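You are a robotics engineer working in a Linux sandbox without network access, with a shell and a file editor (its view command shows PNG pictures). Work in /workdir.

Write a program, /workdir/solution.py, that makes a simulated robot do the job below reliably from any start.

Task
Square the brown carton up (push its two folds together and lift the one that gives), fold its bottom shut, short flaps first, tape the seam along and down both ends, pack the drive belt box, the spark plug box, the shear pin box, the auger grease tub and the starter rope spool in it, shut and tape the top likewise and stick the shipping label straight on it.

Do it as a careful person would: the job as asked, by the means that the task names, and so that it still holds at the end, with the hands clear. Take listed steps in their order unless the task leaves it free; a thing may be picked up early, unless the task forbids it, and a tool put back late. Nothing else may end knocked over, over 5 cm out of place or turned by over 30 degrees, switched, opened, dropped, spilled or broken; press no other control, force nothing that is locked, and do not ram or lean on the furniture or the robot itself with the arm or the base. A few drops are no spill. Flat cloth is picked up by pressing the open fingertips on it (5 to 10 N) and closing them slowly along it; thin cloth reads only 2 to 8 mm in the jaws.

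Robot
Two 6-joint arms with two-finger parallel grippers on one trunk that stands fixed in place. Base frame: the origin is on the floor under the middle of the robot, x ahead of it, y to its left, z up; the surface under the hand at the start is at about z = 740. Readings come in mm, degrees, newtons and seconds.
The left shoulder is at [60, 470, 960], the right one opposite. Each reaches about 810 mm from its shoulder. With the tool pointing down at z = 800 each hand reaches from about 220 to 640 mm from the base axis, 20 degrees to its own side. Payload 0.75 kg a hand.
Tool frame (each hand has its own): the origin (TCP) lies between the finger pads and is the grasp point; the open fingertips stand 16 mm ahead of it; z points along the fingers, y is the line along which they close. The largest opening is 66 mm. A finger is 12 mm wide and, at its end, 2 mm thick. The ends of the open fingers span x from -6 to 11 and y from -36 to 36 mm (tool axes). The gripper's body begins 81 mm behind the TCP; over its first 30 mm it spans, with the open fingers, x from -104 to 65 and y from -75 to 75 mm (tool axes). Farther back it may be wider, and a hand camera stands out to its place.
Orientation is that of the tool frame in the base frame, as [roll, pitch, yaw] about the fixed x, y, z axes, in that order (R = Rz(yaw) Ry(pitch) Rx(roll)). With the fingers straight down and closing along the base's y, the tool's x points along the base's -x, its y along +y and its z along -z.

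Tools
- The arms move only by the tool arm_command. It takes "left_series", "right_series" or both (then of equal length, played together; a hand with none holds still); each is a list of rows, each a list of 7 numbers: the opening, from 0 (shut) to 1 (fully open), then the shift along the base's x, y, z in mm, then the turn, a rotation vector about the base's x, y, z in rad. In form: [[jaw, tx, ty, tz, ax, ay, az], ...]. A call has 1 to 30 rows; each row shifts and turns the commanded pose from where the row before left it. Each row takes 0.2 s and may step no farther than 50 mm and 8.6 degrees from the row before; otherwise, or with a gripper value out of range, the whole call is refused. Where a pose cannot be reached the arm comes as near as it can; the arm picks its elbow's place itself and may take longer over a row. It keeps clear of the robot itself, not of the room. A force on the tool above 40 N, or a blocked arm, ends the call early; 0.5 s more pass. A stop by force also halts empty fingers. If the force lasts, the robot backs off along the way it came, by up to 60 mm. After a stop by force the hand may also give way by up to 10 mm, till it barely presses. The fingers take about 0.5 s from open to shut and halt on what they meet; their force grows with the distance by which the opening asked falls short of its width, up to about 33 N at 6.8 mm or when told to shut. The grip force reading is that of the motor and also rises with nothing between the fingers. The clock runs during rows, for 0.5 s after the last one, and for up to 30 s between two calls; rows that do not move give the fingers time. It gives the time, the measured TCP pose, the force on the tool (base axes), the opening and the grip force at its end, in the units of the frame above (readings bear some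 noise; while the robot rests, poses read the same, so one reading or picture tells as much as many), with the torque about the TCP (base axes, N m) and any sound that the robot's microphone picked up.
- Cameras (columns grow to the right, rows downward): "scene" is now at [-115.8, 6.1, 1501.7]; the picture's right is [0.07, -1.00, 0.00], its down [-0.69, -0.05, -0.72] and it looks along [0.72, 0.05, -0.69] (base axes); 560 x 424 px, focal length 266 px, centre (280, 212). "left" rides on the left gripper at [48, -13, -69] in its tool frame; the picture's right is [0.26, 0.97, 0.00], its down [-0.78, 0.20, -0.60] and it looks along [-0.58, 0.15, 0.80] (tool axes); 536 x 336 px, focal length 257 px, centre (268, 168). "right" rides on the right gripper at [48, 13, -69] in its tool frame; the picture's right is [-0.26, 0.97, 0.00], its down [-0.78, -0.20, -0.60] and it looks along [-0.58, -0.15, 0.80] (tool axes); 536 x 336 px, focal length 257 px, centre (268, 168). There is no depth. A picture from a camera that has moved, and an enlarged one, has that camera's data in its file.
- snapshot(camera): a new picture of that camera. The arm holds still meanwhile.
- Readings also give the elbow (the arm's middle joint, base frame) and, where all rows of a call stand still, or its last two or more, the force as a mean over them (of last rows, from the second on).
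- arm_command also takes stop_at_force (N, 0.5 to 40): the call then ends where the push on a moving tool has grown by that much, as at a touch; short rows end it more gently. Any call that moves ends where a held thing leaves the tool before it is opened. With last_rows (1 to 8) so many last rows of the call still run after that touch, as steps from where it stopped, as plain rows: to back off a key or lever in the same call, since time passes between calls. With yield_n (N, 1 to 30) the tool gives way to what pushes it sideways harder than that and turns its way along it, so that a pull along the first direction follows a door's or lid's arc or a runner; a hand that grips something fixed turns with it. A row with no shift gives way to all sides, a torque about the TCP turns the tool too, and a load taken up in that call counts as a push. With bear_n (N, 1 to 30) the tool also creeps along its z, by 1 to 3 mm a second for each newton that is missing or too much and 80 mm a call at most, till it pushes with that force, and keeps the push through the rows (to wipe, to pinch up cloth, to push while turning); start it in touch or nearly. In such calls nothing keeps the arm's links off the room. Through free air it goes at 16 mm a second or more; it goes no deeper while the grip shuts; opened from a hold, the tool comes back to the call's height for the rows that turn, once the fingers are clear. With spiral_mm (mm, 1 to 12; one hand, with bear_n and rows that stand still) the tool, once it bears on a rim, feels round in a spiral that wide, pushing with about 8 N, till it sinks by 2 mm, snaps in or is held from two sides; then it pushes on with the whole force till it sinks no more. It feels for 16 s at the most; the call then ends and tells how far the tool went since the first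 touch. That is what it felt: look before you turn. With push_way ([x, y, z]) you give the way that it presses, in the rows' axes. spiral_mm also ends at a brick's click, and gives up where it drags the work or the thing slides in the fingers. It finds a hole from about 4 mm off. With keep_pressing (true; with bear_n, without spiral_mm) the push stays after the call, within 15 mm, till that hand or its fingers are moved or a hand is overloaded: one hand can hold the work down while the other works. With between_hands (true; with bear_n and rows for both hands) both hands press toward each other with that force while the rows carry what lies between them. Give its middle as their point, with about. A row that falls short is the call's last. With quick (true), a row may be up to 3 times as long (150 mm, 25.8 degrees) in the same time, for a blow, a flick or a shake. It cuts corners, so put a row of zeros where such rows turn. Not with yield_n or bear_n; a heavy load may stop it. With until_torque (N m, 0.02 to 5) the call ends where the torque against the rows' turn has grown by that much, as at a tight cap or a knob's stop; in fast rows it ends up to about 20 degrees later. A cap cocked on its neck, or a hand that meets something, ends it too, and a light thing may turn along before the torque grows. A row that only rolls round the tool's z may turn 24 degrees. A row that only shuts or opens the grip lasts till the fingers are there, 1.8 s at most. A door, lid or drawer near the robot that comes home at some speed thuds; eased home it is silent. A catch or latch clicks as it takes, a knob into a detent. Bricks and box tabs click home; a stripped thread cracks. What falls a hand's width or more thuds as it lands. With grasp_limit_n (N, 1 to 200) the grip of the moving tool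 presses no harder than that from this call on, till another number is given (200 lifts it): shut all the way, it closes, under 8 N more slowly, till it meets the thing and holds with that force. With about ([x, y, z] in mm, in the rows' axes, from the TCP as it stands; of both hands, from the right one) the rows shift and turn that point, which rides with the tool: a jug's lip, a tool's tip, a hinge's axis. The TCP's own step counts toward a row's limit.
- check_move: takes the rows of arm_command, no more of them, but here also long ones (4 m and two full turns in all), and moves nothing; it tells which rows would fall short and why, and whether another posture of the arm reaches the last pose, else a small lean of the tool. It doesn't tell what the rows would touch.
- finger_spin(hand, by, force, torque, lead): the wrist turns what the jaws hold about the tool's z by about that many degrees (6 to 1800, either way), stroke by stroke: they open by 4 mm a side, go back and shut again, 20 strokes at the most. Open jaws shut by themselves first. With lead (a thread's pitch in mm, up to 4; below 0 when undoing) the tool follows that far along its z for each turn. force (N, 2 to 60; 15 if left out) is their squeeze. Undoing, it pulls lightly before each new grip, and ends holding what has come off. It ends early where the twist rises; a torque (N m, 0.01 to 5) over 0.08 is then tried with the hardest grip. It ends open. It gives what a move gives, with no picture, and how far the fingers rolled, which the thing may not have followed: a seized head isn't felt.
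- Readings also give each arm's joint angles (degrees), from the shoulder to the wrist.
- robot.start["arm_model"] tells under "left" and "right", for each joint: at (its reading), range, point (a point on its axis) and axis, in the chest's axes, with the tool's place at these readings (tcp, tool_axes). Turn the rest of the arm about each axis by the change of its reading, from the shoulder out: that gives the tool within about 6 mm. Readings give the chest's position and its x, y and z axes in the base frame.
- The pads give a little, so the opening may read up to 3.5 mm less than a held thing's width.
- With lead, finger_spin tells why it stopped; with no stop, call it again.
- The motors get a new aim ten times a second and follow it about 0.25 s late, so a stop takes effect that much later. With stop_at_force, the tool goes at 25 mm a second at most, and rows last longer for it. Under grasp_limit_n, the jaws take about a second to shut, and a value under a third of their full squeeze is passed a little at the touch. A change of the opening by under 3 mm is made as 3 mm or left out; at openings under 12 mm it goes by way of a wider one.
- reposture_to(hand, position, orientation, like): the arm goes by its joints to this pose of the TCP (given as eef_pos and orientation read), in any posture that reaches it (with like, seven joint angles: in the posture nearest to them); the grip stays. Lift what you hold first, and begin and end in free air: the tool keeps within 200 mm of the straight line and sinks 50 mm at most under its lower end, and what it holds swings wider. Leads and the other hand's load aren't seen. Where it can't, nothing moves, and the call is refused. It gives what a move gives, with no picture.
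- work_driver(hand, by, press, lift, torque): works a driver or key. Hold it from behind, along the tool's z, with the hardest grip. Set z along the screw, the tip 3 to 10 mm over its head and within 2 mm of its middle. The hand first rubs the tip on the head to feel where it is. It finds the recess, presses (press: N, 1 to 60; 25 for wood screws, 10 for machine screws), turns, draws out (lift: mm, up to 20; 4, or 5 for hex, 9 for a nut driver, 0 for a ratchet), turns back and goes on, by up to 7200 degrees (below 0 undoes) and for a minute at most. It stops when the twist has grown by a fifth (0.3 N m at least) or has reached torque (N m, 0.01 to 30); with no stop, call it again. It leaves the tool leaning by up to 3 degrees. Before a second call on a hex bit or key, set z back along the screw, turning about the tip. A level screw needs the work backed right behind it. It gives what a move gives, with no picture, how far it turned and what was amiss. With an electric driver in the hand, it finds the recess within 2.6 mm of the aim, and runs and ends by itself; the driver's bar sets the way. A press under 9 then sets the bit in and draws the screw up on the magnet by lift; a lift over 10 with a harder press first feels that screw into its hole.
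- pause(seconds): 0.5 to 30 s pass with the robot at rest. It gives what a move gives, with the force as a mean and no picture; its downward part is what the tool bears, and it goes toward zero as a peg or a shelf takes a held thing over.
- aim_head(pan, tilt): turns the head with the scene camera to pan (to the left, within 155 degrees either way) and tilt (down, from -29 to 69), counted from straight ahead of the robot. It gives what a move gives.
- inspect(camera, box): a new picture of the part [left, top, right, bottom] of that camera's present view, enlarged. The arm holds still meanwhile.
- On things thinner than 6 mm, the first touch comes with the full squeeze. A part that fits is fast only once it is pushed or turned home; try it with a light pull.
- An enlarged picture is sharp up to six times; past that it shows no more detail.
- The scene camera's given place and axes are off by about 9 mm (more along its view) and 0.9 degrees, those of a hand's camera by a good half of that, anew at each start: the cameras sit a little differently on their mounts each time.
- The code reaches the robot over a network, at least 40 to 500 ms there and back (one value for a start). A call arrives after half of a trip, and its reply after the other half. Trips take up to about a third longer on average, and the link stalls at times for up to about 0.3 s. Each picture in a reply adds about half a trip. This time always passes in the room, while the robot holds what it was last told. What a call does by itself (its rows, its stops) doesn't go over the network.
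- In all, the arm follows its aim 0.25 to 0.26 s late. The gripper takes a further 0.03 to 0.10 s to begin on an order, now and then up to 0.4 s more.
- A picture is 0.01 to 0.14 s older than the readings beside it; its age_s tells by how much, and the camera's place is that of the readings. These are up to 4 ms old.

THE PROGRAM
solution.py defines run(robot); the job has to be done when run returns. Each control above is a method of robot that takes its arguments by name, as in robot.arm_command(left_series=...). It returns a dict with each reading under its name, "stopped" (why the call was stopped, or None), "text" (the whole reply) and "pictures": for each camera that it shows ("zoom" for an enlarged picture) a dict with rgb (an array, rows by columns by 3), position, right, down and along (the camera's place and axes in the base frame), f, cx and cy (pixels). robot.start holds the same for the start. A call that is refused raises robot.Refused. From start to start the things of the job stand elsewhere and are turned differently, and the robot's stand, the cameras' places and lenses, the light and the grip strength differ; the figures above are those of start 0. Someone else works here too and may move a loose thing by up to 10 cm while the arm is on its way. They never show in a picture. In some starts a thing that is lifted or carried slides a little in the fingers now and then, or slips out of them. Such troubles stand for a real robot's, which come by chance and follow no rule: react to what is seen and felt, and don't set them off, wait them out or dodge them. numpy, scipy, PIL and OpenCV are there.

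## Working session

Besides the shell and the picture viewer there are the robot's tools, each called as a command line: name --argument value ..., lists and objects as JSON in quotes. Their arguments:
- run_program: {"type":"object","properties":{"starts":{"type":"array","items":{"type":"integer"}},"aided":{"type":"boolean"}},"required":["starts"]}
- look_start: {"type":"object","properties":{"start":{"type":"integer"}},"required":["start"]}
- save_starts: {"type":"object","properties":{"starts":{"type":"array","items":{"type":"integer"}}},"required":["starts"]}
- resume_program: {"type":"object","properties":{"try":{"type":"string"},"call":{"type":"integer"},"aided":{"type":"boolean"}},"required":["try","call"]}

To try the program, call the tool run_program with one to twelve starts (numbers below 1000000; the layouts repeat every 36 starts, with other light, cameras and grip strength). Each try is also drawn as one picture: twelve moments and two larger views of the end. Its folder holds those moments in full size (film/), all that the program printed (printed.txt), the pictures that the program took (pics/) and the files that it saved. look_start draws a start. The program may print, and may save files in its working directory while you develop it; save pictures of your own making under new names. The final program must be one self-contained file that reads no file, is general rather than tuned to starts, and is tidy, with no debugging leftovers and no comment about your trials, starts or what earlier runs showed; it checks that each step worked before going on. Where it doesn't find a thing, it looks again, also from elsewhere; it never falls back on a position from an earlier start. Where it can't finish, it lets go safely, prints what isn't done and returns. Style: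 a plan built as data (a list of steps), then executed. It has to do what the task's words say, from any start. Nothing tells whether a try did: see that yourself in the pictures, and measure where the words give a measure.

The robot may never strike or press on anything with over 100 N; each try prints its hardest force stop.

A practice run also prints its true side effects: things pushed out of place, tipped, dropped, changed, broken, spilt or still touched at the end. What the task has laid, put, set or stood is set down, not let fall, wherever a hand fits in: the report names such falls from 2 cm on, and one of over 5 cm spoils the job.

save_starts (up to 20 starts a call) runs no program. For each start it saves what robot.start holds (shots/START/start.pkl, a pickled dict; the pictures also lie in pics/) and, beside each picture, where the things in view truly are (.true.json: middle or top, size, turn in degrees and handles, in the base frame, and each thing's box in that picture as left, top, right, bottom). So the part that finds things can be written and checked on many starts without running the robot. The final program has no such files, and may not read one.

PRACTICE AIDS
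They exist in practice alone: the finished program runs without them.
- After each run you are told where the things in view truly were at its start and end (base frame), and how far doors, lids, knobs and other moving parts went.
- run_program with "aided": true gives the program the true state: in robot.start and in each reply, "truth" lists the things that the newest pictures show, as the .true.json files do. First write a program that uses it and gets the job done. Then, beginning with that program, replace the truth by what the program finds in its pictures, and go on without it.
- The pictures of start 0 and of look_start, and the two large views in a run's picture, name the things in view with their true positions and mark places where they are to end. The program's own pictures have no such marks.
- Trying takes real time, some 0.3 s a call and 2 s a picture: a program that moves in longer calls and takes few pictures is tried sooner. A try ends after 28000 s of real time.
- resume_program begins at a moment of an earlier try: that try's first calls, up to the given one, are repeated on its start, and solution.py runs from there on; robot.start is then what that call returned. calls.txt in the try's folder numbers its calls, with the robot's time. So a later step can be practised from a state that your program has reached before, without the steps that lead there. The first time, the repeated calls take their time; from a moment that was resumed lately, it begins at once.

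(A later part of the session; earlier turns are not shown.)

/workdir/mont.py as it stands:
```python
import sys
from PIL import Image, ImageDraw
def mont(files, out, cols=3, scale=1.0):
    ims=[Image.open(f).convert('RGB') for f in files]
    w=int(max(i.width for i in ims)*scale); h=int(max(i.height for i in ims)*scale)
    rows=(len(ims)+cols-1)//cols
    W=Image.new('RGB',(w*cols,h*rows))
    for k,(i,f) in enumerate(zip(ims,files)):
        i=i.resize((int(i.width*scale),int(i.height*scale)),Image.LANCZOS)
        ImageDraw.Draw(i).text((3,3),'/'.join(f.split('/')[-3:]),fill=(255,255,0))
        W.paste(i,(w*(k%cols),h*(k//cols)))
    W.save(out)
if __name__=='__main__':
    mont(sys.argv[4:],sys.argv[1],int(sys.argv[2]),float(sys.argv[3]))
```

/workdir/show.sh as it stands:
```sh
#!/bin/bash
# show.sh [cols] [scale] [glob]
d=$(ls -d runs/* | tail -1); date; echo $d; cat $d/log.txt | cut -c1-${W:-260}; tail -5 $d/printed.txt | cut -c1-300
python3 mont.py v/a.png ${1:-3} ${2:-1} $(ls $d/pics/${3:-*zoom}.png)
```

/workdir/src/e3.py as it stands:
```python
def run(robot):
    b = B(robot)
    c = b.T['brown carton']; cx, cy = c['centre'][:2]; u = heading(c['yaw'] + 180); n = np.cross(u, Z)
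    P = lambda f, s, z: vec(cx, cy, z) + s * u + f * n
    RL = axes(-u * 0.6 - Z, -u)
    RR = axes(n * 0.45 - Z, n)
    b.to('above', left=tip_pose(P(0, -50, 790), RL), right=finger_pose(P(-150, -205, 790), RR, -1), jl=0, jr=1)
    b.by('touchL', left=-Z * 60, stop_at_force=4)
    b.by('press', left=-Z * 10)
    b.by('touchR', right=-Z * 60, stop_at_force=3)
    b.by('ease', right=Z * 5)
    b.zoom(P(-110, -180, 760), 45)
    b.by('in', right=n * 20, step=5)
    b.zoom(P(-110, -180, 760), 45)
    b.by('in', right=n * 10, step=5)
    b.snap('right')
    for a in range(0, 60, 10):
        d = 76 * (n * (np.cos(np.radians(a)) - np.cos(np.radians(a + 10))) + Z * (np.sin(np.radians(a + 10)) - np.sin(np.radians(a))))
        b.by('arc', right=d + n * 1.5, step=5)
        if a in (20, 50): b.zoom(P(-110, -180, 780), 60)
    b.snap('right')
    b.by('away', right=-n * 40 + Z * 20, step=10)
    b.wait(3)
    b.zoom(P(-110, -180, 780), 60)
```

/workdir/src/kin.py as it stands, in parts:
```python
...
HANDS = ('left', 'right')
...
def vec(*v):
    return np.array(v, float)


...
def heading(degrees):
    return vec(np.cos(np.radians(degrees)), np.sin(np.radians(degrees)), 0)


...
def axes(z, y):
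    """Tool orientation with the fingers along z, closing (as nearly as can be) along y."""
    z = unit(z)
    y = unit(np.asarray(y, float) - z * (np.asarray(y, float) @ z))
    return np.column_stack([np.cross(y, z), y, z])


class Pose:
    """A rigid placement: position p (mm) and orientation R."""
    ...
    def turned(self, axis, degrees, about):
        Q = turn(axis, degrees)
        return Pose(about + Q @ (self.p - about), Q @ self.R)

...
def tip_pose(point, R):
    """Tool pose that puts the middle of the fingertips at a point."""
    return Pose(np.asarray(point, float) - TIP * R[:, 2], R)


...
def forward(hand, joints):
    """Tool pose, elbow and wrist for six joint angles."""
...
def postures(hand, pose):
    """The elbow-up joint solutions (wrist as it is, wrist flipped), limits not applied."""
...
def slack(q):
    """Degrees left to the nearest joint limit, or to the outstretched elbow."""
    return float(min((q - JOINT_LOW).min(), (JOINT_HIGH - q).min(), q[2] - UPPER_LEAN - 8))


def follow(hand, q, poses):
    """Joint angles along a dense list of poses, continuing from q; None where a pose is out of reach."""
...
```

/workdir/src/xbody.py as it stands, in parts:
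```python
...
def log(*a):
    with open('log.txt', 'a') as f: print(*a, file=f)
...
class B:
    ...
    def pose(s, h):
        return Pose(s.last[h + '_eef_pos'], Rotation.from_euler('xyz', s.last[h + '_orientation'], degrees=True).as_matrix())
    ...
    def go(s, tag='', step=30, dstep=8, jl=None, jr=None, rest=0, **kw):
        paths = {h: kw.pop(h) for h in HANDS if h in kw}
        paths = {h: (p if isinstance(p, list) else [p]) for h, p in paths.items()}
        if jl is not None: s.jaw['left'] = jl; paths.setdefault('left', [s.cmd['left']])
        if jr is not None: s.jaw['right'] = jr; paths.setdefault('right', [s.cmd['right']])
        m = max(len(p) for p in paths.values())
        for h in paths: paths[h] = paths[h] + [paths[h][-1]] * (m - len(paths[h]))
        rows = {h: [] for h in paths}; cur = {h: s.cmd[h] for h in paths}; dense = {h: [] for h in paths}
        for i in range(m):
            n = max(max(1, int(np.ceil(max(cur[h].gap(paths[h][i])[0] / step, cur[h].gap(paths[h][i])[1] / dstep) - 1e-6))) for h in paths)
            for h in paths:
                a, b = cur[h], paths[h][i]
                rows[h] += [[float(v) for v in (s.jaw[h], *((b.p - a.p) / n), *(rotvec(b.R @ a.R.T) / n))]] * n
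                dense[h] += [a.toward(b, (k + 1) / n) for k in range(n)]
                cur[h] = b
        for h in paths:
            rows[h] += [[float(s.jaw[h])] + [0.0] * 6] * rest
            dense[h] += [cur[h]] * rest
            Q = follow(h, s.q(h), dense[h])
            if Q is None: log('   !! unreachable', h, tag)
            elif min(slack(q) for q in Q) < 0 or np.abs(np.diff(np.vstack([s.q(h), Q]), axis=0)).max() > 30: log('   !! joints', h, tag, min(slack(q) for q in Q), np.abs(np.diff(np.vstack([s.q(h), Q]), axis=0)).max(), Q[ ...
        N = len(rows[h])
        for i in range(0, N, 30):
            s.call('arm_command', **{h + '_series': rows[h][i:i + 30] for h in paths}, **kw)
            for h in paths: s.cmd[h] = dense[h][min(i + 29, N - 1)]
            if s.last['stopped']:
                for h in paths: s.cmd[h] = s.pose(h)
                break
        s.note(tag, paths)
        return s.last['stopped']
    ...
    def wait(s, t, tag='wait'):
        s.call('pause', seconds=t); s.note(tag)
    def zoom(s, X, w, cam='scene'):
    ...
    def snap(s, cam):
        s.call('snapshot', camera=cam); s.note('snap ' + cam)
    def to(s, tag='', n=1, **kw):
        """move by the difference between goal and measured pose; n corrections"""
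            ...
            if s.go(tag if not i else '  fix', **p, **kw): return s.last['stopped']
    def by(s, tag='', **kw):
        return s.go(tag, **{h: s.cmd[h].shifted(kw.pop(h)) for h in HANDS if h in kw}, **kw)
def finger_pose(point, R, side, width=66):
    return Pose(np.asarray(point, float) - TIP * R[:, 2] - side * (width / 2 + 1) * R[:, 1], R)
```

View /workdir/v/a.png

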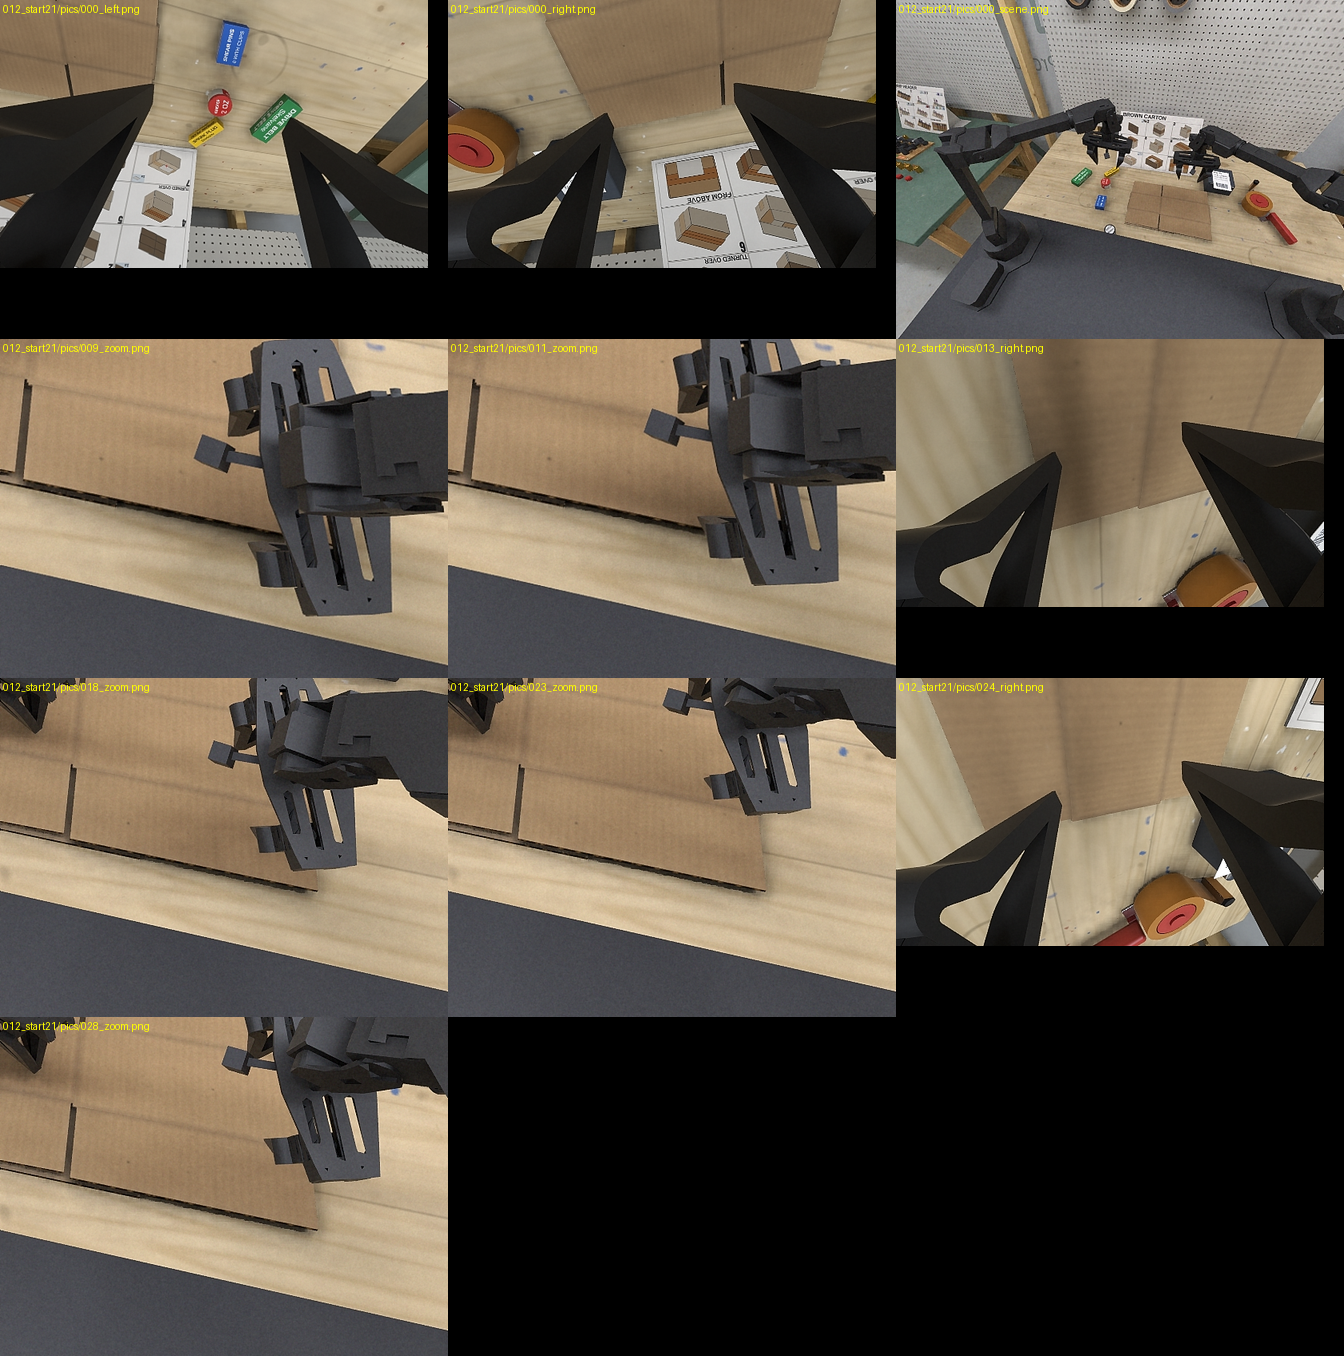

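```bash
cd /workdir; python3 - <<'E'
s=open('src/xbody.py').read()
s=s.replace("if Q is None: log('   !! unreachable', h, tag)","if Q is None: log('   !! unreachable', h, tag); raise RuntimeError('unreachable ' + tag)")
s=s.replace("np.abs(np.diff(np.vstack([s.q(h), Q]), axis=0)).max(), Q[-1])","np.abs(np.diff(np.vstack([s.q(h), Q]), axis=0)).max(), Q[-1]); raise RuntimeError('joints ' + tag)")
s=s.replace("    def by(s","""    def best(s, h, pose, flip=True):
        o = []
        for p in (pose, pose.turned(pose.R[:, 2], 180, pose.p))[:1 + flip]:
            for q in postures(h, p):
                o.append((-min(slack(q), 40) + 0.1 * np.abs(q - s.q(h))[3:].sum() + (1000 if slack(q) < 0 else 0), p, q))
        if not o: raise RuntimeError('no posture')
        c, p, q = min(o, key=lambda x: x[0])
        if c > 500: raise RuntimeError('limits %s' % q)
        return p, q
    def fly(s, tag='', flip=True, n=1, **kw):
        goals = {h: s.best(h, kw.pop(h), flip) for h in HANDS if h in kw}
        N = int(max(np.abs(q - s.q(h)).max() for h, (p, q) in goals.items()) / 5) + 2
        paths = {h: [forward(h, s.q(h) + (q - s.q(h)) * (k + 1) / N)[0] for k in range(N)] for h, (p, q) in goals.items()}
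        log('   fly', {h: q.round() for h, (p, q) in goals.items()}, 'zmin', {h: round(min(x.p[2] for x in p)) for h, p in paths.items()})
        return s.to(tag, n=n, step=45, **paths, **kw)
    def by(s""")
open('src/xbody.py','w').write(s)
s=open('src/e3.py').read()
s=s.replace("b.to('above'","b.fly('above'").replace("-Z * 60","-Z * 70")
open('src/e3.py','w').write(s)
E
cat src/kin.py src/xbody.py src/e3.py > solution.py
```

```text
(no output)
```

run_program --starts '[21]' --aided true

```text
start 21: the program ran to its end; ended at 30 s after 23 calls; force stops 0; side effects: none; picture: runs/013_start21/film.png
truly, at the start (base frame, mm): brown carton middle [404.0, -7.0, 742.0], turned -90.0 degrees; drive belt box middle [486.0, 378.0, 753.0], turned -20.0 degrees; brown carton inside top [359.0, -7.0, 818.0], turned -90.0 degrees; spark plug box middle [555.0, 232.0, 752.0], turned 143.0 degrees; shear pin box middle [352.0, 229.0, 754.0], turned -177.0 degrees; auger grease tub middle [466.0, 240.0, 758.0], turned -174.0 degrees; starter rope spool middle [222.0, 149.0, 755.0], turned 144.0 degrees; shipping label middle [565.0, -312.0, 815.0], turned -91.0 degrees; brown carton back wall middle [404.0, -156.0, 751.0], turned to 178.0 degrees (shut 90.0, open 0.0); brown carton back bottom flap middle [315.0, -157.0, 751.0], turned to 0.0 degrees (shut 90.0, open 0.0); brown carton back top flap middle [493.0, -156.0, 751.0], turned to 0.0 degrees (shut 90.0, open 0.0); brown carton left wall middle [404.0, 29.0, 748.0], turned to 2.0 degrees (shut 90.0, open 0.0); brown carton front bottom flap middle [315.0, -7.0, 742.0], turned to 0.0 degrees (shut 90.0, open 0.0); brown carton front top flap middle [493.0, -6.0, 742.0], turned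 to 0.0 degrees (shut 90.0, open 0.0); brown carton left bottom flap middle [319.0, 28.0, 748.0], turned to 0.0 degrees (shut 90.0, open 0.0); brown carton left top flap middle [489.0, 29.0, 748.0], turned to 0.0 degrees (shut 90.0, open 0.0)
truly, at the end (base frame, mm): brown carton middle [404.0, -8.0, 742.0], turned -90.0 degrees; drive belt box middle [486.0, 378.0, 753.0], turned -20.0 degrees; brown carton inside top [360.0, -8.0, 818.0], turned -90.0 degrees; spark plug box middle [555.0, 232.0, 752.0], turned 143.0 degrees; shear pin box middle [352.0, 229.0, 754.0], turned -177.0 degrees; auger grease tub middle [466.0, 240.0, 758.0], turned -174.0 degrees; starter rope spool middle [222.0, 149.0, 755.0], turned 144.0 degrees; shipping label middle [565.0, -312.0, 815.0], turned -91.0 degrees; brown carton left wall middle [404.0, 28.0, 748.0], turned to 2.0 degrees (shut 90.0, open 0.0); brown carton front bottom flap middle [316.0, -8.0, 742.0], turned to 0.0 degrees (shut 90.0, open 0.0); brown carton back wall middle [405.0, -157.0, 751.0], turned to 178.0 degrees (shut 90.0, open 0.0); brown carton front top flap middle [493.0, -7.0, 742.0], turned to 0.0 degrees (shut 90.0, open 0.0); brown carton left bottom flap middle [319.0, 27.0, 748.0], turned to 0.0 degrees (shut 90.0, open 0.0); brown carton left top flap middle [489.0, 28.0, 748.0], turned to 0.0 degrees (shut 90.0, open 0.0); brown carton back bottom flap middle [316.0, -158.0, 751.0], turned to 0.0 degrees (shut 90.0, open 0.0); brown carton right bottom flap middle [320.0, -193.0, 744.0], turned to -0.0 degrees (shut 90.0, open 0.0)
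truly, parts that move: brown carton back wall turns from 90 (shut) to 0 (open) degrees: 178 at the start, 178 to 178 on the way, 178 at the end; brown carton back bottom flap turns from 90 (shut) to 0 (open) degrees: 0 at the start, 0 to 0 on the way, 0 at the end; brown carton back top flap turns from 90 (shut) to 0 (open) degrees: 0 at the start, 0 to 0 on the way, 0 at the end; brown carton left wall turns from 90 (shut) to 0 (open) degrees: 2 at the start, 2 to 2 on the way, 2 at the end; brown carton front bottom flap turns from 90 (shut) to 0 (open) degrees: 0 at the start, 0 to 0 on the way, 0 at the end; brown carton front top flap turns from 90 (shut) to 0 (open) degrees: 0 at the start, 0 to 0 on the way, 0 at the end; brown carton left bottom flap turns from 90 (shut) to 0 (open) degrees: 0 at the start, 0 to 0 on the way, 0 at the end; brown carton left top flap turns from 90 (shut) to 0 (open) degrees: 0 at the start, 0 to 0 on the way, 0 at the end
```

```bash
cd /workdir; ./show.sh 3 0.8 '0[0-9][1-9]*'
```

```text
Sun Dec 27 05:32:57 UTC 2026
runs/013_start21
#0 t=0.0 start || LW=2.0 carton[404, -7, 742]y-90t0
   fly {'left': array([50., 51., 65., 29., 43., 33.]), 'right': array([ 62.,  11., 133., -44.,  32.,   9.])} zmin {'left': 804, 'right': 819}
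#1 t=3.5 above | l p[401.7 -41.9 802.6] e[-2.3  6.9 -1.1] 0.6d F[-3.5  4.5  2. ] w0.0 | r p[ 276.9 -215.4  819.6] e[-1.5 -3.4  1.1] 1.9d F[ 2.2  3.8 -1.9] w66.1 || LW=2.0 carton[404, -7, 742]y-90t0
#2 t=4.4   fix | l p[404.7 -50.4 804.7] e[-1.6  5.2 -0.1] 0.6d F[-4.8  6.2  0.5] w0.0 | r p[ 279.2 -210.5  822.6] e[-0.8 -1.9  5.1] 1.7d F[ 2.8  2.6 -0.6] w66.1 || LW=2.0 carton[404, -7, 742]y-90t0
#3 t=6.8 touchL | l p[403.7 -51.6 775.1] e[0. 0. 0.] 0.0d F[ 1.7 -1.2  2.7] w0.0 STOP row 2 (left hand): the force on the tool changed by as much as w || LW=2.0 carton[405, -8, 742]y-90t0
#4 t=7.8 press | l p[403.7 -51.9 775.3] e[ 0.  -0.3 10.2] 0.7d F[ 0.3 -1.3  1.2] w0.0 || LW=2.0 carton[404, -8, 742]y-90t0
#5 t=10.1 touchR | r p[ 280.6 -208.5  796.4] e[0. 0. 0.] 0.0d F[0.9 0.4 4.3] w66.1 STOP row 3 (right hand): the force on the tool changed by as much as  || LW=2.0 carton[404, -8, 742]y-90t0
#6 t=11.0 ease | r p[ 279.3 -210.4  796.1] e[-1.3 -1.9 -5.3] 0.8d F[ 0.8  0.9 -1.5] w66.1 || LW=2.0 carton[404, -8, 742]y-90t0
#7 t=11.0 zoom || LW=2.0 carton[404, -8, 742]y-90t0
#8 t=12.9 in | r p[ 298.4 -209.7  801.7] e[-2.2 -1.2  0.3] 0.2d F[-3.  -3.5  1.5] w66.1 || LW=2.0 carton[404, -8, 742]y-90t0
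#9 t=12.9 zoom || LW=2.0 carton[404, -8, 742]y-90t0
#10 t=14.4 in | r p[ 308.5 -209.6  803.2] e[-2.1 -1.1  1.8] 0.3d F[-2.4 -3.1  2. ] w66.1 || LW=2.0 carton[404, -8, 742]y-90t0
#11 t=14.4 snap right || LW=2.0 carton[404, -8, 742]y-90t0
#12 t=16.1 arc | r p[ 308.  -212.3  804.9] e[-5.3 -3.8 -9.7] 1.8d F[-0.6 -0.6 -3.8] w66.1 || LW=2.0 carton[404, -8, 742]y-90t0
#13 t=17.4 arc | r p[ 313.5 -212.   816.8] e[ -4.7  -3.5 -10.6] 1.7d F[-0.4 -0.5 -4.1] w66.1 || LW=2.0 carton[404, -8, 742]y-90t0
#14 t=18.8 arc | r p[ 320.5 -211.1  829.8] e[-4.8 -2.6 -9.6] 1.8d F[-0.5 -0.5 -3.5] w66.1 || LW=2.0 carton[404, -8, 742]y-90t0
#15 t=18.8 zoom || LW=2.0 carton[404, -8, 742]y-90t0
#16 t=20.5 arc | r p[ 328.9 -211.7  839.7] e[ -5.5  -3.2 -10.6] 1.8d F[ 0.4 -0.7 -4.2] w66.1 || LW=2.0 carton[404, -8, 742]y-90t0
#17 t=21.8 arc | r p[ 340.2 -210.6  848.6] e[ -5.   -2.1 -11. ] 1.9d F[-0.5 -0.6 -2.8] w66.1 || LW=2.0 carton[404, -8, 742]y-90t0
#18 t=23.1 arc | r p[ 353.  -209.7  856.7] e[ -4.6  -1.2 -10.5] 1.5d F[-0.5 -0.5 -3.5] w66.1 || LW=2.0 carton[404, -8, 742]y-90t0
#19 t=23.1 zoom || LW=2.0 carton[404, -8, 742]y-90t0
#20 t=23.1 snap right || LW=2.0 carton[404, -8, 742]y-90t0
#21 t=25.5 away | r p[ 317.8 -206.8  881. ] e[ 0.2  1.7 -6.2] 1.0d F[ 3.   3.5 -1.8] w66.1 || LW=2.0 carton[404, -8, 742]y-90t0
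#22 t=29.2 wait || LW=2.0 carton[404, -8, 742]y-90t0
#23 t=29.2 zoom || LW=2.0 carton[404, -8, 742]y-90t0
```

View /workdir/v/a.png

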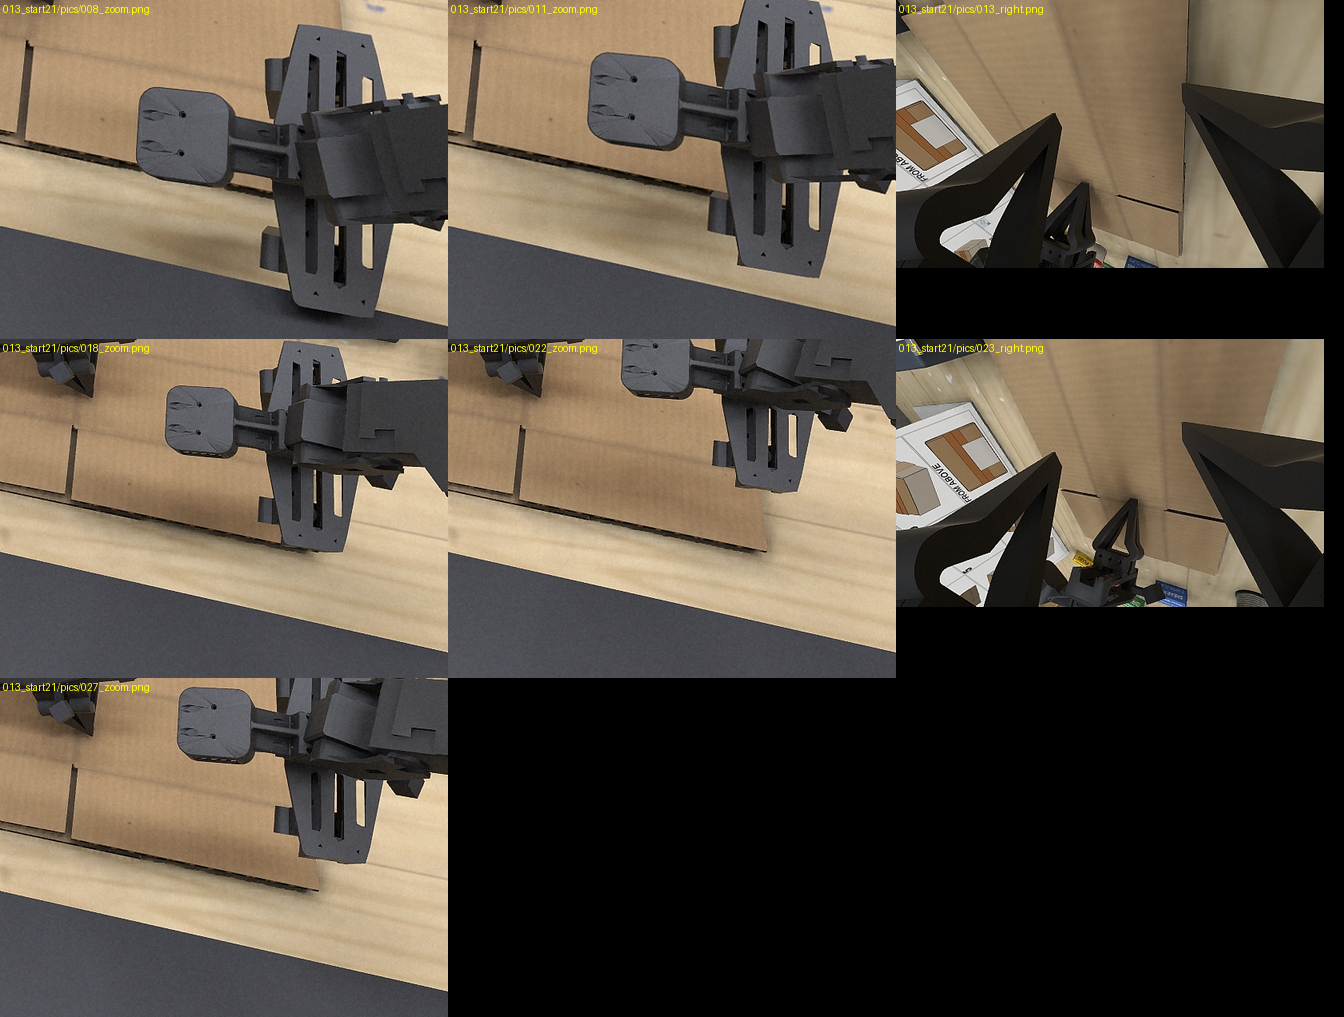

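```bash
cd /workdir; cat > src/e3.py <<'E'
def run(robot):
    b = B(robot)
    c = b.T['brown carton']; cx, cy = c['centre'][:2]; u = heading(c['yaw'] + 180); n = np.cross(u, Z)
    P = lambda f, s, z: vec(cx, cy, z) + s * u + f * n
    RL = axes(-u * 0.6 - Z, -u)
    RR = axes(n * 0.45 - Z, n)
    b.fly('above', left=tip_pose(P(0, -50, 790), RL), right=finger_pose(P(-150, -205, 790), RR, -1), jl=0, jr=1, n=0)
    b.by('down', left=-Z * 30, right=-Z * 30, step=10)
    b.by('down', left=-Z * 10, right=-Z * 10, step=10)
    b.by('down', left=-Z * 8, right=-Z * 8, step=10)
    b.snap('right')
    b.by('in', right=n * 20, step=5)
    b.snap('right')
    b.by('in', right=n * 12, step=5)
    b.snap('right')
    b.by('up', right=Z * 12, step=5)
    for a in range(0, 60, 10):
        d = 76 * (n * (np.cos(np.radians(a)) - np.cos(np.radians(a + 10))) + Z * (np.sin(np.radians(a + 10)) - np.sin(np.radians(a))))
        b.by('arc', right=d + n * 1.5, step=5)
        if a in (20, 50): b.snap('right')
    b.by('away', right=-n * 40 + Z * 20, step=10)
    b.wait(3)
    b.zoom(P(-110, -180, 780), 60)
E
cat src/kin.py src/xbody.py src/e3.py > solution.py
```

```text
(no output)
```

run_program --starts '[21]' --aided true

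```text
start 21: the program ran to its end; ended at 26 s after 21 calls; force stops 0; side effects: spares back is still touched; picture: runs/014_start21/film.png
truly, at the start (base frame, mm): brown carton middle [404.0, -7.0, 742.0], turned -90.0 degrees; drive belt box middle [486.0, 378.0, 753.0], turned -20.0 degrees; brown carton inside top [359.0, -7.0, 818.0], turned -90.0 degrees; spark plug box middle [555.0, 232.0, 752.0], turned 143.0 degrees; shear pin box middle [352.0, 229.0, 754.0], turned -177.0 degrees; auger grease tub middle [466.0, 240.0, 758.0], turned -174.0 degrees; starter rope spool middle [222.0, 149.0, 755.0], turned 144.0 degrees; shipping label middle [565.0, -312.0, 815.0], turned -91.0 degrees; brown carton back wall middle [404.0, -156.0, 751.0], turned to 178.0 degrees (shut 90.0, open 0.0); brown carton back bottom flap middle [315.0, -157.0, 751.0], turned to 0.0 degrees (shut 90.0, open 0.0); brown carton back top flap middle [493.0, -156.0, 751.0], turned to 0.0 degrees (shut 90.0, open 0.0); brown carton left wall middle [404.0, 29.0, 748.0], turned to 2.0 degrees (shut 90.0, open 0.0); brown carton front bottom flap middle [315.0, -7.0, 742.0], turned to 0.0 degrees (shut 90.0, open 0.0); brown carton front top flap middle [493.0, -6.0, 742.0], turned to 0.0 degrees (shut 90.0, open 0.0); brown carton left bottom flap middle [319.0, 28.0, 748.0], turned to 0.0 degrees (shut 90.0, open 0.0); brown carton left top flap middle [489.0, 29.0, 748.0], turned to 0.0 degrees (shut 90.0, open 0.0)
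truly, at the end (base frame, mm): brown carton middle [408.0, -15.0, 742.0], turned -90.0 degrees; drive belt box middle [486.0, 378.0, 753.0], turned -20.0 degrees; brown carton inside top [364.0, -16.0, 818.0], turned -90.0 degrees; spark plug box middle [555.0, 232.0, 752.0], turned 143.0 degrees; shear pin box middle [352.0, 229.0, 754.0], turned -177.0 degrees; auger grease tub middle [466.0, 240.0, 758.0], turned -174.0 degrees; starter rope spool middle [222.0, 149.0, 755.0], turned 144.0 degrees; shipping label middle [565.0, -312.0, 815.0], turned -91.0 degrees; brown carton left wall middle [408.0, 20.0, 748.0], turned to 2.0 degrees (shut 90.0, open 0.0); brown carton front bottom flap middle [320.0, -16.0, 742.0], turned to 0.1 degrees (shut 90.0, open 0.0); brown carton front top flap middle [497.0, -15.0, 742.0], turned to 0.0 degrees (shut 90.0, open 0.0); brown carton left bottom flap middle [323.0, 19.0, 748.0], turned to 0.0 degrees (shut 90.0, open 0.0); brown carton back wall middle [409.0, -165.0, 751.0], turned to 178.0 degrees (shut 90.0, open 0.0); brown carton left top flap middle [493.0, 20.0, 748.0], turned to 0.0 degrees (shut 90.0, open 0.0); brown carton back bottom flap middle [320.0, -166.0, 751.0], turned to 0.0 degrees (shut 90.0, open 0.0); brown carton right bottom flap middle [325.0, -201.0, 744.0], turned to -0.0 degrees (shut 90.0, open 0.0)
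truly, parts that move: brown carton back wall turns from 90 (shut) to 0 (open) degrees: 178 at the start, 178 to 178 on the way, 178 at the end; brown carton back bottom flap turns from 90 (shut) to 0 (open) degrees: 0 at the start, 0 to 0 on the way, 0 at the end; brown carton back top flap turns from 90 (shut) to 0 (open) degrees: 0 at the start, 0 to 0 on the way, 0 at the end; brown carton left wall turns from 90 (shut) to 0 (open) degrees: 2 at the start, 2 to 2 on the way, 2 at the end; brown carton front bottom flap turns from 90 (shut) to 0 (open) degrees: 0 at the start, 0 to 0.1 on the way, 0.1 at the end; brown carton front top flap turns from 90 (shut) to 0 (open) degrees: 0 at the start, 0 to 0 on the way, 0 at the end; brown carton left bottom flap turns from 90 (shut) to 0 (open) degrees: 0 at the start, 0 to 0 on the way, 0 at the end; brown carton left top flap turns from 90 (shut) to 0 (open) degrees: 0 at the start, 0 to 0 on the way, 0 at the end
```

```bash
cd /workdir; sed -i 's|\$(ls \$d/pics/\${3:-\*zoom}.png)|$(ls $d/pics/${3:-*}.png \| grep -v /000_)|' show.sh; ./show.sh 3 0.8
```

```text
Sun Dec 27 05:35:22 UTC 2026
runs/014_start21
#0 t=0.0 start || LW=2.0 carton[404, -7, 742]y-90t0
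   fly {'left': array([50., 51., 65., 29., 43., 33.]), 'right': array([ 62.,  11., 133., -44.,  32.,   9.])} zmin {'left': 804, 'right': 819}
#1 t=3.5 above | l p[401.4 -41.7 802.3] e[-2.6  7.1 -1.4] 0.8d F[-3.9  5.   2.1] w0.0 | r p[ 277.8 -215.7  819.8] e[-0.6 -3.7  1.3] 2.0d F[ 2.3  3.8 -1.9] w66.1 || LW=2.0 carton[404, -7, 742]y-90t0
#2 t=4.8 down | l p[402.1 -43.3 775.4] e[-1.9  5.5  1.7] 0.6d F[-4.3  5.8  2.7] w0.0 | r p[ 279.2 -210.6  799. ] e[ 0.8  1.4 10.5] 1.4d F[1.4 0.4 2.1] w66.1 || LW=2.0 carton[404, -7, 742]y-90t0
#3 t=5.8 down | l p[403.8 -46.2 774.7] e[-0.2  2.6 11. ] 0.7d F[-3.4  6.8  9.8] w0.0 | r p[ 280.3 -208.1  793.7] e[ 1.9  3.9 15.2] 1.9d F[-3.7 -4.1 17.4] w66.1 || LW=2.0 carton[405, -10, 742]y-90t0
#4 t=6.7 down | l p[405.8 -49.5 774.3] e[ 1.8 -0.7 18.6] 1.5d F[-6.8  9.1 16.2] w0.0 | r p[ 280.4 -208.2  793.6] e[ 2.   3.8 23.1] 1.7d F[-0.5 -3.8 18.6] w66.1 || LW=2.0 carton[407, -13, 742]y-90t0
#5 t=6.7 snap right || LW=2.0 carton[407, -13, 742]y-90t0
#6 t=8.6 in | r p[ 295.2 -214.8  785.3] e[-3.2 -2.8 14.8] 1.4d F[-1.9 -3.4  2.6] w66.1 || LW=2.0 carton[408, -14, 742]y-90t0
#7 t=8.6 snap right || LW=2.0 carton[408, -14, 742]y-90t0
#8 t=10.2 in | r p[ 308.2 -215.8  786.7] e[-2.2 -3.8 16.2] 1.4d F[-1.3 -1.9  1.8] w66.1 || LW=2.0 carton[408, -14, 742]y-90t0
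#9 t=10.2 snap right || LW=2.0 carton[408, -14, 742]y-90t0
#10 t=11.9 up | r p[ 305.6 -219.3  787.2] e[-4.8 -7.3  4.7] 2.6d F[-1.9 -0.3 -3.4] w66.1 || LW=2.0 carton[408, -14, 742]y-90t0
#11 t=13.3 arc | r p[ 307.4 -218.5  799.3] e[-5.7 -6.5  3.6] 2.7d F[-0.7 -0.2 -3.9] w66.1 || LW=2.0 carton[408, -14, 742]y-90t0
#12 t=14.6 arc | r p[ 312.2 -217.   812.7] e[-5.8 -5.   4.2] 2.7d F[-0.2  0.2 -4.3] w66.1 || LW=2.0 carton[408, -14, 742]y-90t0
#13 t=15.9 arc | r p[ 318.7 -217.1  825.2] e[-6.4 -5.1  4.7] 2.7d F[-0.5 -0.1 -3.8] w66.1 || LW=2.0 carton[408, -15, 742]y-90t0
#14 t=15.9 snap right || LW=2.0 carton[408, -15, 742]y-90t0
#15 t=17.6 arc | r p[ 328.3 -216.9  834.9] e[-5.9 -4.9  3.5] 2.8d F[ 0.2 -0.4 -3.2] w66.1 || LW=2.0 carton[408, -15, 742]y-90t0
#16 t=18.9 arc | r p[ 338.8 -215.9  842.4] e[-6.3 -3.9  1.6] 2.8d F[-0.1 -0.1 -3.5] w66.1 || LW=2.0 carton[408, -15, 742]y-90t0
#17 t=20.2 arc | r p[ 351.  -216.   850.3] e[-6.4 -4.   1.9] 2.9d F[-0.6 -0.2 -4.2] w66.1 || LW=2.0 carton[408, -15, 742]y-90t0
#18 t=20.2 snap right || LW=2.0 carton[408, -15, 742]y-90t0
#19 t=22.3 away | r p[ 318.5 -212.3  875.1] e[ 1.1 -0.3  6.7] 2.1d F[ 2.8  3.6 -2.3] w66.1 || LW=2.0 carton[408, -15, 742]y-90t0
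#20 t=26.0 wait || LW=2.0 carton[408, -15, 742]y-90t0
#21 t=26.0 zoom || LW=2.0 carton[408, -15, 742]y-90t0
```

View /workdir/v/a.png

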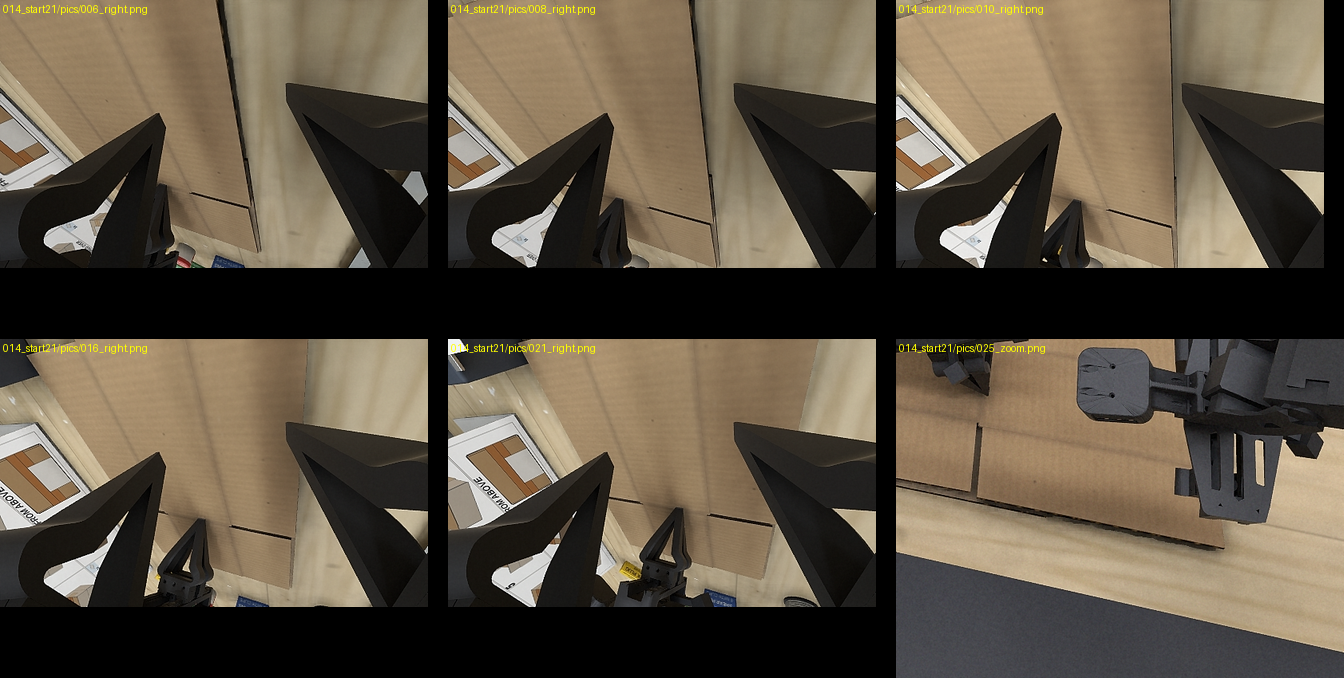

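```bash
cd /workdir; cat > jh.py <<'E'
import sys,glob,pickle; sys.path.insert(0,'src')
from kin import *
np.set_printoptions(precision=1,suppress=True,linewidth=200,floatmode='fixed')
d=sorted(glob.glob('runs/%s*'%sys.argv[1]))[0]; h=sys.argv[2]
H=pickle.load(open(d+'/hist.pkl','rb'))
for x in H[int(sys.argv[3]):int(sys.argv[4])]:
    q=np.delete(x['r'][h+'_joint angles'],2); qc=follow(h,q,[Pose(*x['cmd'][h])])[0]
    print(x['n'],x['tag'],'q',q,'e',q-qc,'F',np.array(x['r'][h+'_contact_force']),'M',x['r'][h+'_moment'])
E
python3 jh.py 014 right 1 12; ls runs/014_start21/film; python3 mont.py v/a.png 2 1 runs/014_start21/film/*0[23]*  runs/014_start21/pics/006_right.png runs/014_start21/pics/010_right.png
```

```text
1 above q [ 61.1  10.4 132.6 -39.0  32.4   3.7] e [-1.0 -0.5 -0.4  4.6  0.6 -5.2] F [ 2.3  3.8 -1.9] M [-0.05, 0.01, -0.08]
2 down q [ 61.3  14.3 133.3 -46.5  27.8  12.0] e [-0.8 -2.2 -0.3  5.0  0.2 -6.0] F [1.4 0.4 2.1] M [-0.11, 0.01, -0.1]
3 down q [ 61.3  15.4 133.4 -49.2  26.4  14.1] e [-0.8 -3.0 -0.2  5.4 -0.0 -7.4] F [-3.7 -4.1 17.4] M [0.17, 1.38, 0.39]
4 down q [ 61.3  15.4 133.4 -49.4  26.4  14.3] e [ -0.8  -4.6  -0.2   7.9   0.9 -10.1] F [-0.5 -3.8 18.6] M [0.15, 1.61, 0.37]
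5 snap right q [ 61.3  15.4 133.4 -49.4  26.4  14.3] e [ -0.8  -4.6  -0.2   7.9   0.9 -10.1] F [-0.5 -3.8 18.6] M [0.15, 1.61, 0.37]
6 in q [ 58.2  17.5 132.1 -49.0  25.6  11.7] e [-0.6 -3.5  0.6  7.5  0.7 -8.5] F [-1.9 -3.4  2.6] M [-0.07, -0.05, -0.02]
7 snap right q [ 58.2  17.5 132.1 -49.0  25.6  11.7] e [-0.6 -3.5  0.6  7.5  0.7 -8.5] F [-1.9 -3.4  2.6] M [-0.07, -0.05, -0.02]
8 in q [ 56.0  18.0 130.7 -47.9  25.4   8.4] e [-0.9 -3.7  0.6  7.8  0.8 -9.1] F [-1.3 -1.9  1.8] M [-0.15, 0.0, -0.05]
9 snap right q [ 56.0  18.0 130.7 -47.9  25.4   8.4] e [-0.9 -3.7  0.6  7.8  0.8 -9.1] F [-1.3 -1.9  1.8] M [-0.15, 0.0, -0.05]
10 up q [ 55.9  17.7 130.5 -44.5  26.7   4.5] e [-1.0 -1.7  0.4  7.4  0.8 -8.8] F [-1.9 -0.3 -3.4] M [0.11, 0.03, 0.06]
11 arc q [ 55.7  15.7 130.1 -41.2  28.4   0.6] e [-0.7 -1.5  0.4  6.7  1.0 -7.9] F [-0.7 -0.2 -3.9] M [0.1, -0.01, 0.03]
00_0s.png
01_0s.png
02_6s.png
03_6s.png
04_12s.png
05_12s.png
06_18s.png
07_18s.png
08_26s.png
09_26s.png
10_26s.png
11_26s.png
```

View /workdir/v/a.png

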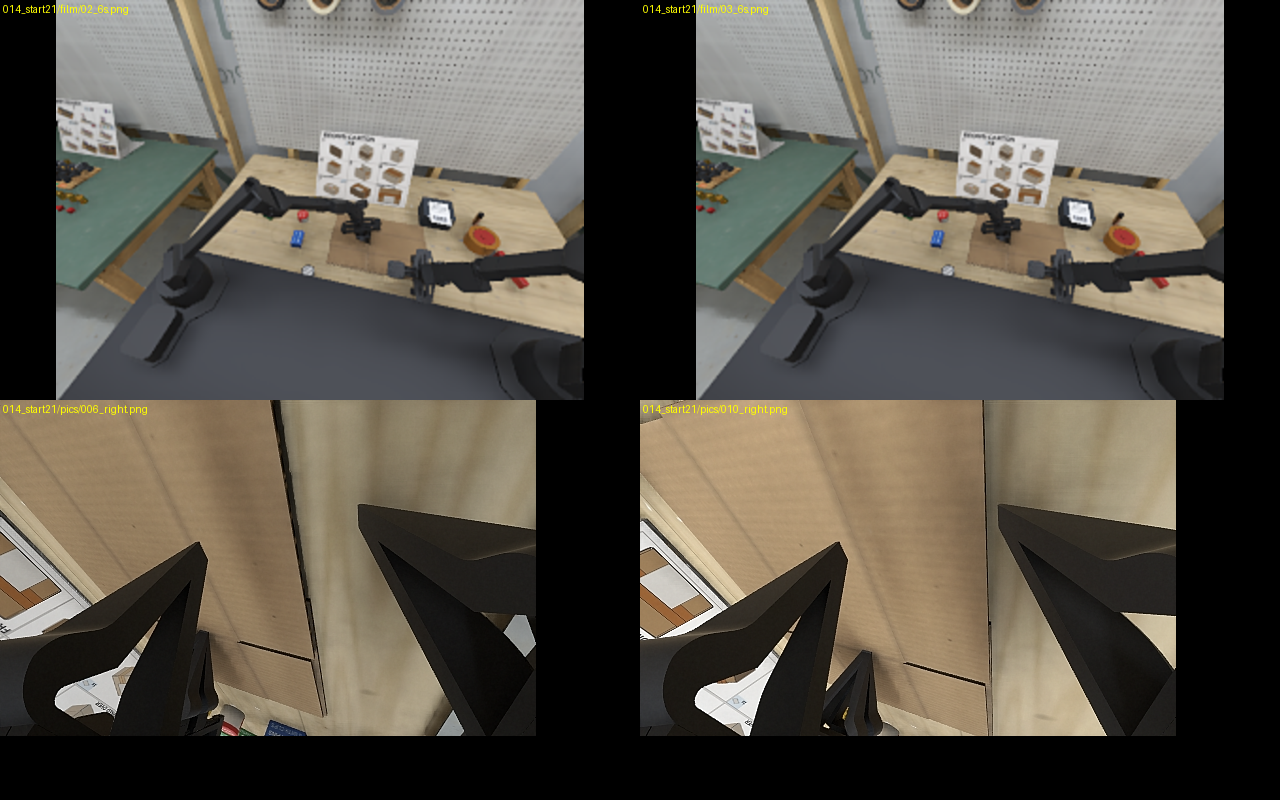

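```bash
cd /workdir; cat > src/e3.py <<'E'
def run(robot):
    b = B(robot)
    c = b.T['brown carton']; cx, cy = c['centre'][:2]; u = heading(c['yaw'] + 180); n = np.cross(u, Z)
    P = lambda f, s, z: vec(cx, cy, z) + s * u + f * n
    RL = axes(-u * 0.6 - Z, -u)
    RR = axes(n * 0.3 - Z, n)
    b.fly('above', left=tip_pose(P(0, -50, 790), RL), right=finger_pose(P(-135, -205, 790), RR, -1), jl=0, jr=1, n=0)
    b.by('down', left=-Z * 30, right=-Z * 30, step=10)
    b.by('down', left=-Z * 10, right=-Z * 15, step=10)
    b.by('down', left=-Z * 8, right=-Z * 10, step=10)
    b.snap('right')
    b.by('in', right=n * 20, step=5)
    b.snap('right')
    b.by('in', right=n * 10, step=5)
    b.snap('right')
    b.by('up', right=Z * 12, step=5)
    for a in range(0, 70, 10):
        d = 76 * (n * (np.cos(np.radians(a)) - np.cos(np.radians(a + 10))) + Z * (np.sin(np.radians(a + 10)) - np.sin(np.radians(a))))
        b.by('arc', right=d + n * 1.5, step=5)
        if a in (20, 60): b.snap('right')
    b.by('away', right=-n * 40 + Z * 20, step=10)
    b.wait(3)
    b.zoom(P(-110, -180, 780), 60)
E
cat src/kin.py src/xbody.py src/e3.py > solution.py
python3 - <<'E'
import pickle,numpy as np,cv2
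for s in [0,1,2,3,5,8,12,21,24,31]:
    st=pickle.load(open(f'shots/{s}/start.pkl','rb')); p=st['pictures']['scene']
    im=p['rgb'].astype(float); out=[]
    for u in (200,280,360):
        col=im[:,u-2:u+3].mean(1); wood=(col[:,0]-col[:,2]>15)
        v=np.nonzero(wood)[0].max()+.5
        d=np.array(p['along'])+np.array(p['right'])*(u-p['cx'])/p['f']+np.array(p['down'])*(v-p['cy'])/p['f']
        o=np.array(p['position']); out.append((o+d*(833-o[2])/d[2])[:2].round())
    print(s,np.round(p['position']),st['chest position'],out)
E
```

```text
0 [-116.    6. 1502.] [-0.2, 0.0, 960.1] [array([190., 235.]), array([188.,  26.]), array([ 190., -177.])]
1 [-132.    3. 1480.] [-0.0, -0.2, 960.2] [array([-239.,  160.]), array([182.,  13.]), array([-228., -161.])]
2 [-120.   10. 1496.] [-0.1, 0.2, 959.8] [array([173., 269.]), array([177.,  42.]), array([ 178., -176.])]
3 [-129.   19. 1479.] [0.1, 0.0, 960.1] [array([175., 378.]), array([174.,  93.]), array([ 173., -165.])]
5 [-121.    2. 1493.] [-0.0, 0.1, 960.0] [array([188., 264.]), array([187.,   9.]), array([ 189., -244.])]
8 [-122.  -10. 1493.] [-0.1, 0.0, 959.9] [array([180., 146.]), array([174., -47.]), array([ 173., -247.])]
12 [-125.    4. 1488.] [-0.0, -0.1, 960.1] [array([165., 228.]), array([165.,  16.]), array([ 163., -192.])]
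21 [-119.   20. 1500.] [0.2, -0.0, 959.9] [array([193., 347.]), array([191.,  90.]), array([ 189., -139.])]
24 [-126.   16. 1489.] [0.0, -0.1, 960.2] [array([184., 342.]), array([184.,  79.]), array([ 183., -162.])]
31 [-127.   -5. 1486.] [0.1, 0.1, 960.0] [array([169., 186.]), array([170., -23.]), array([ 172., -237.])]
```

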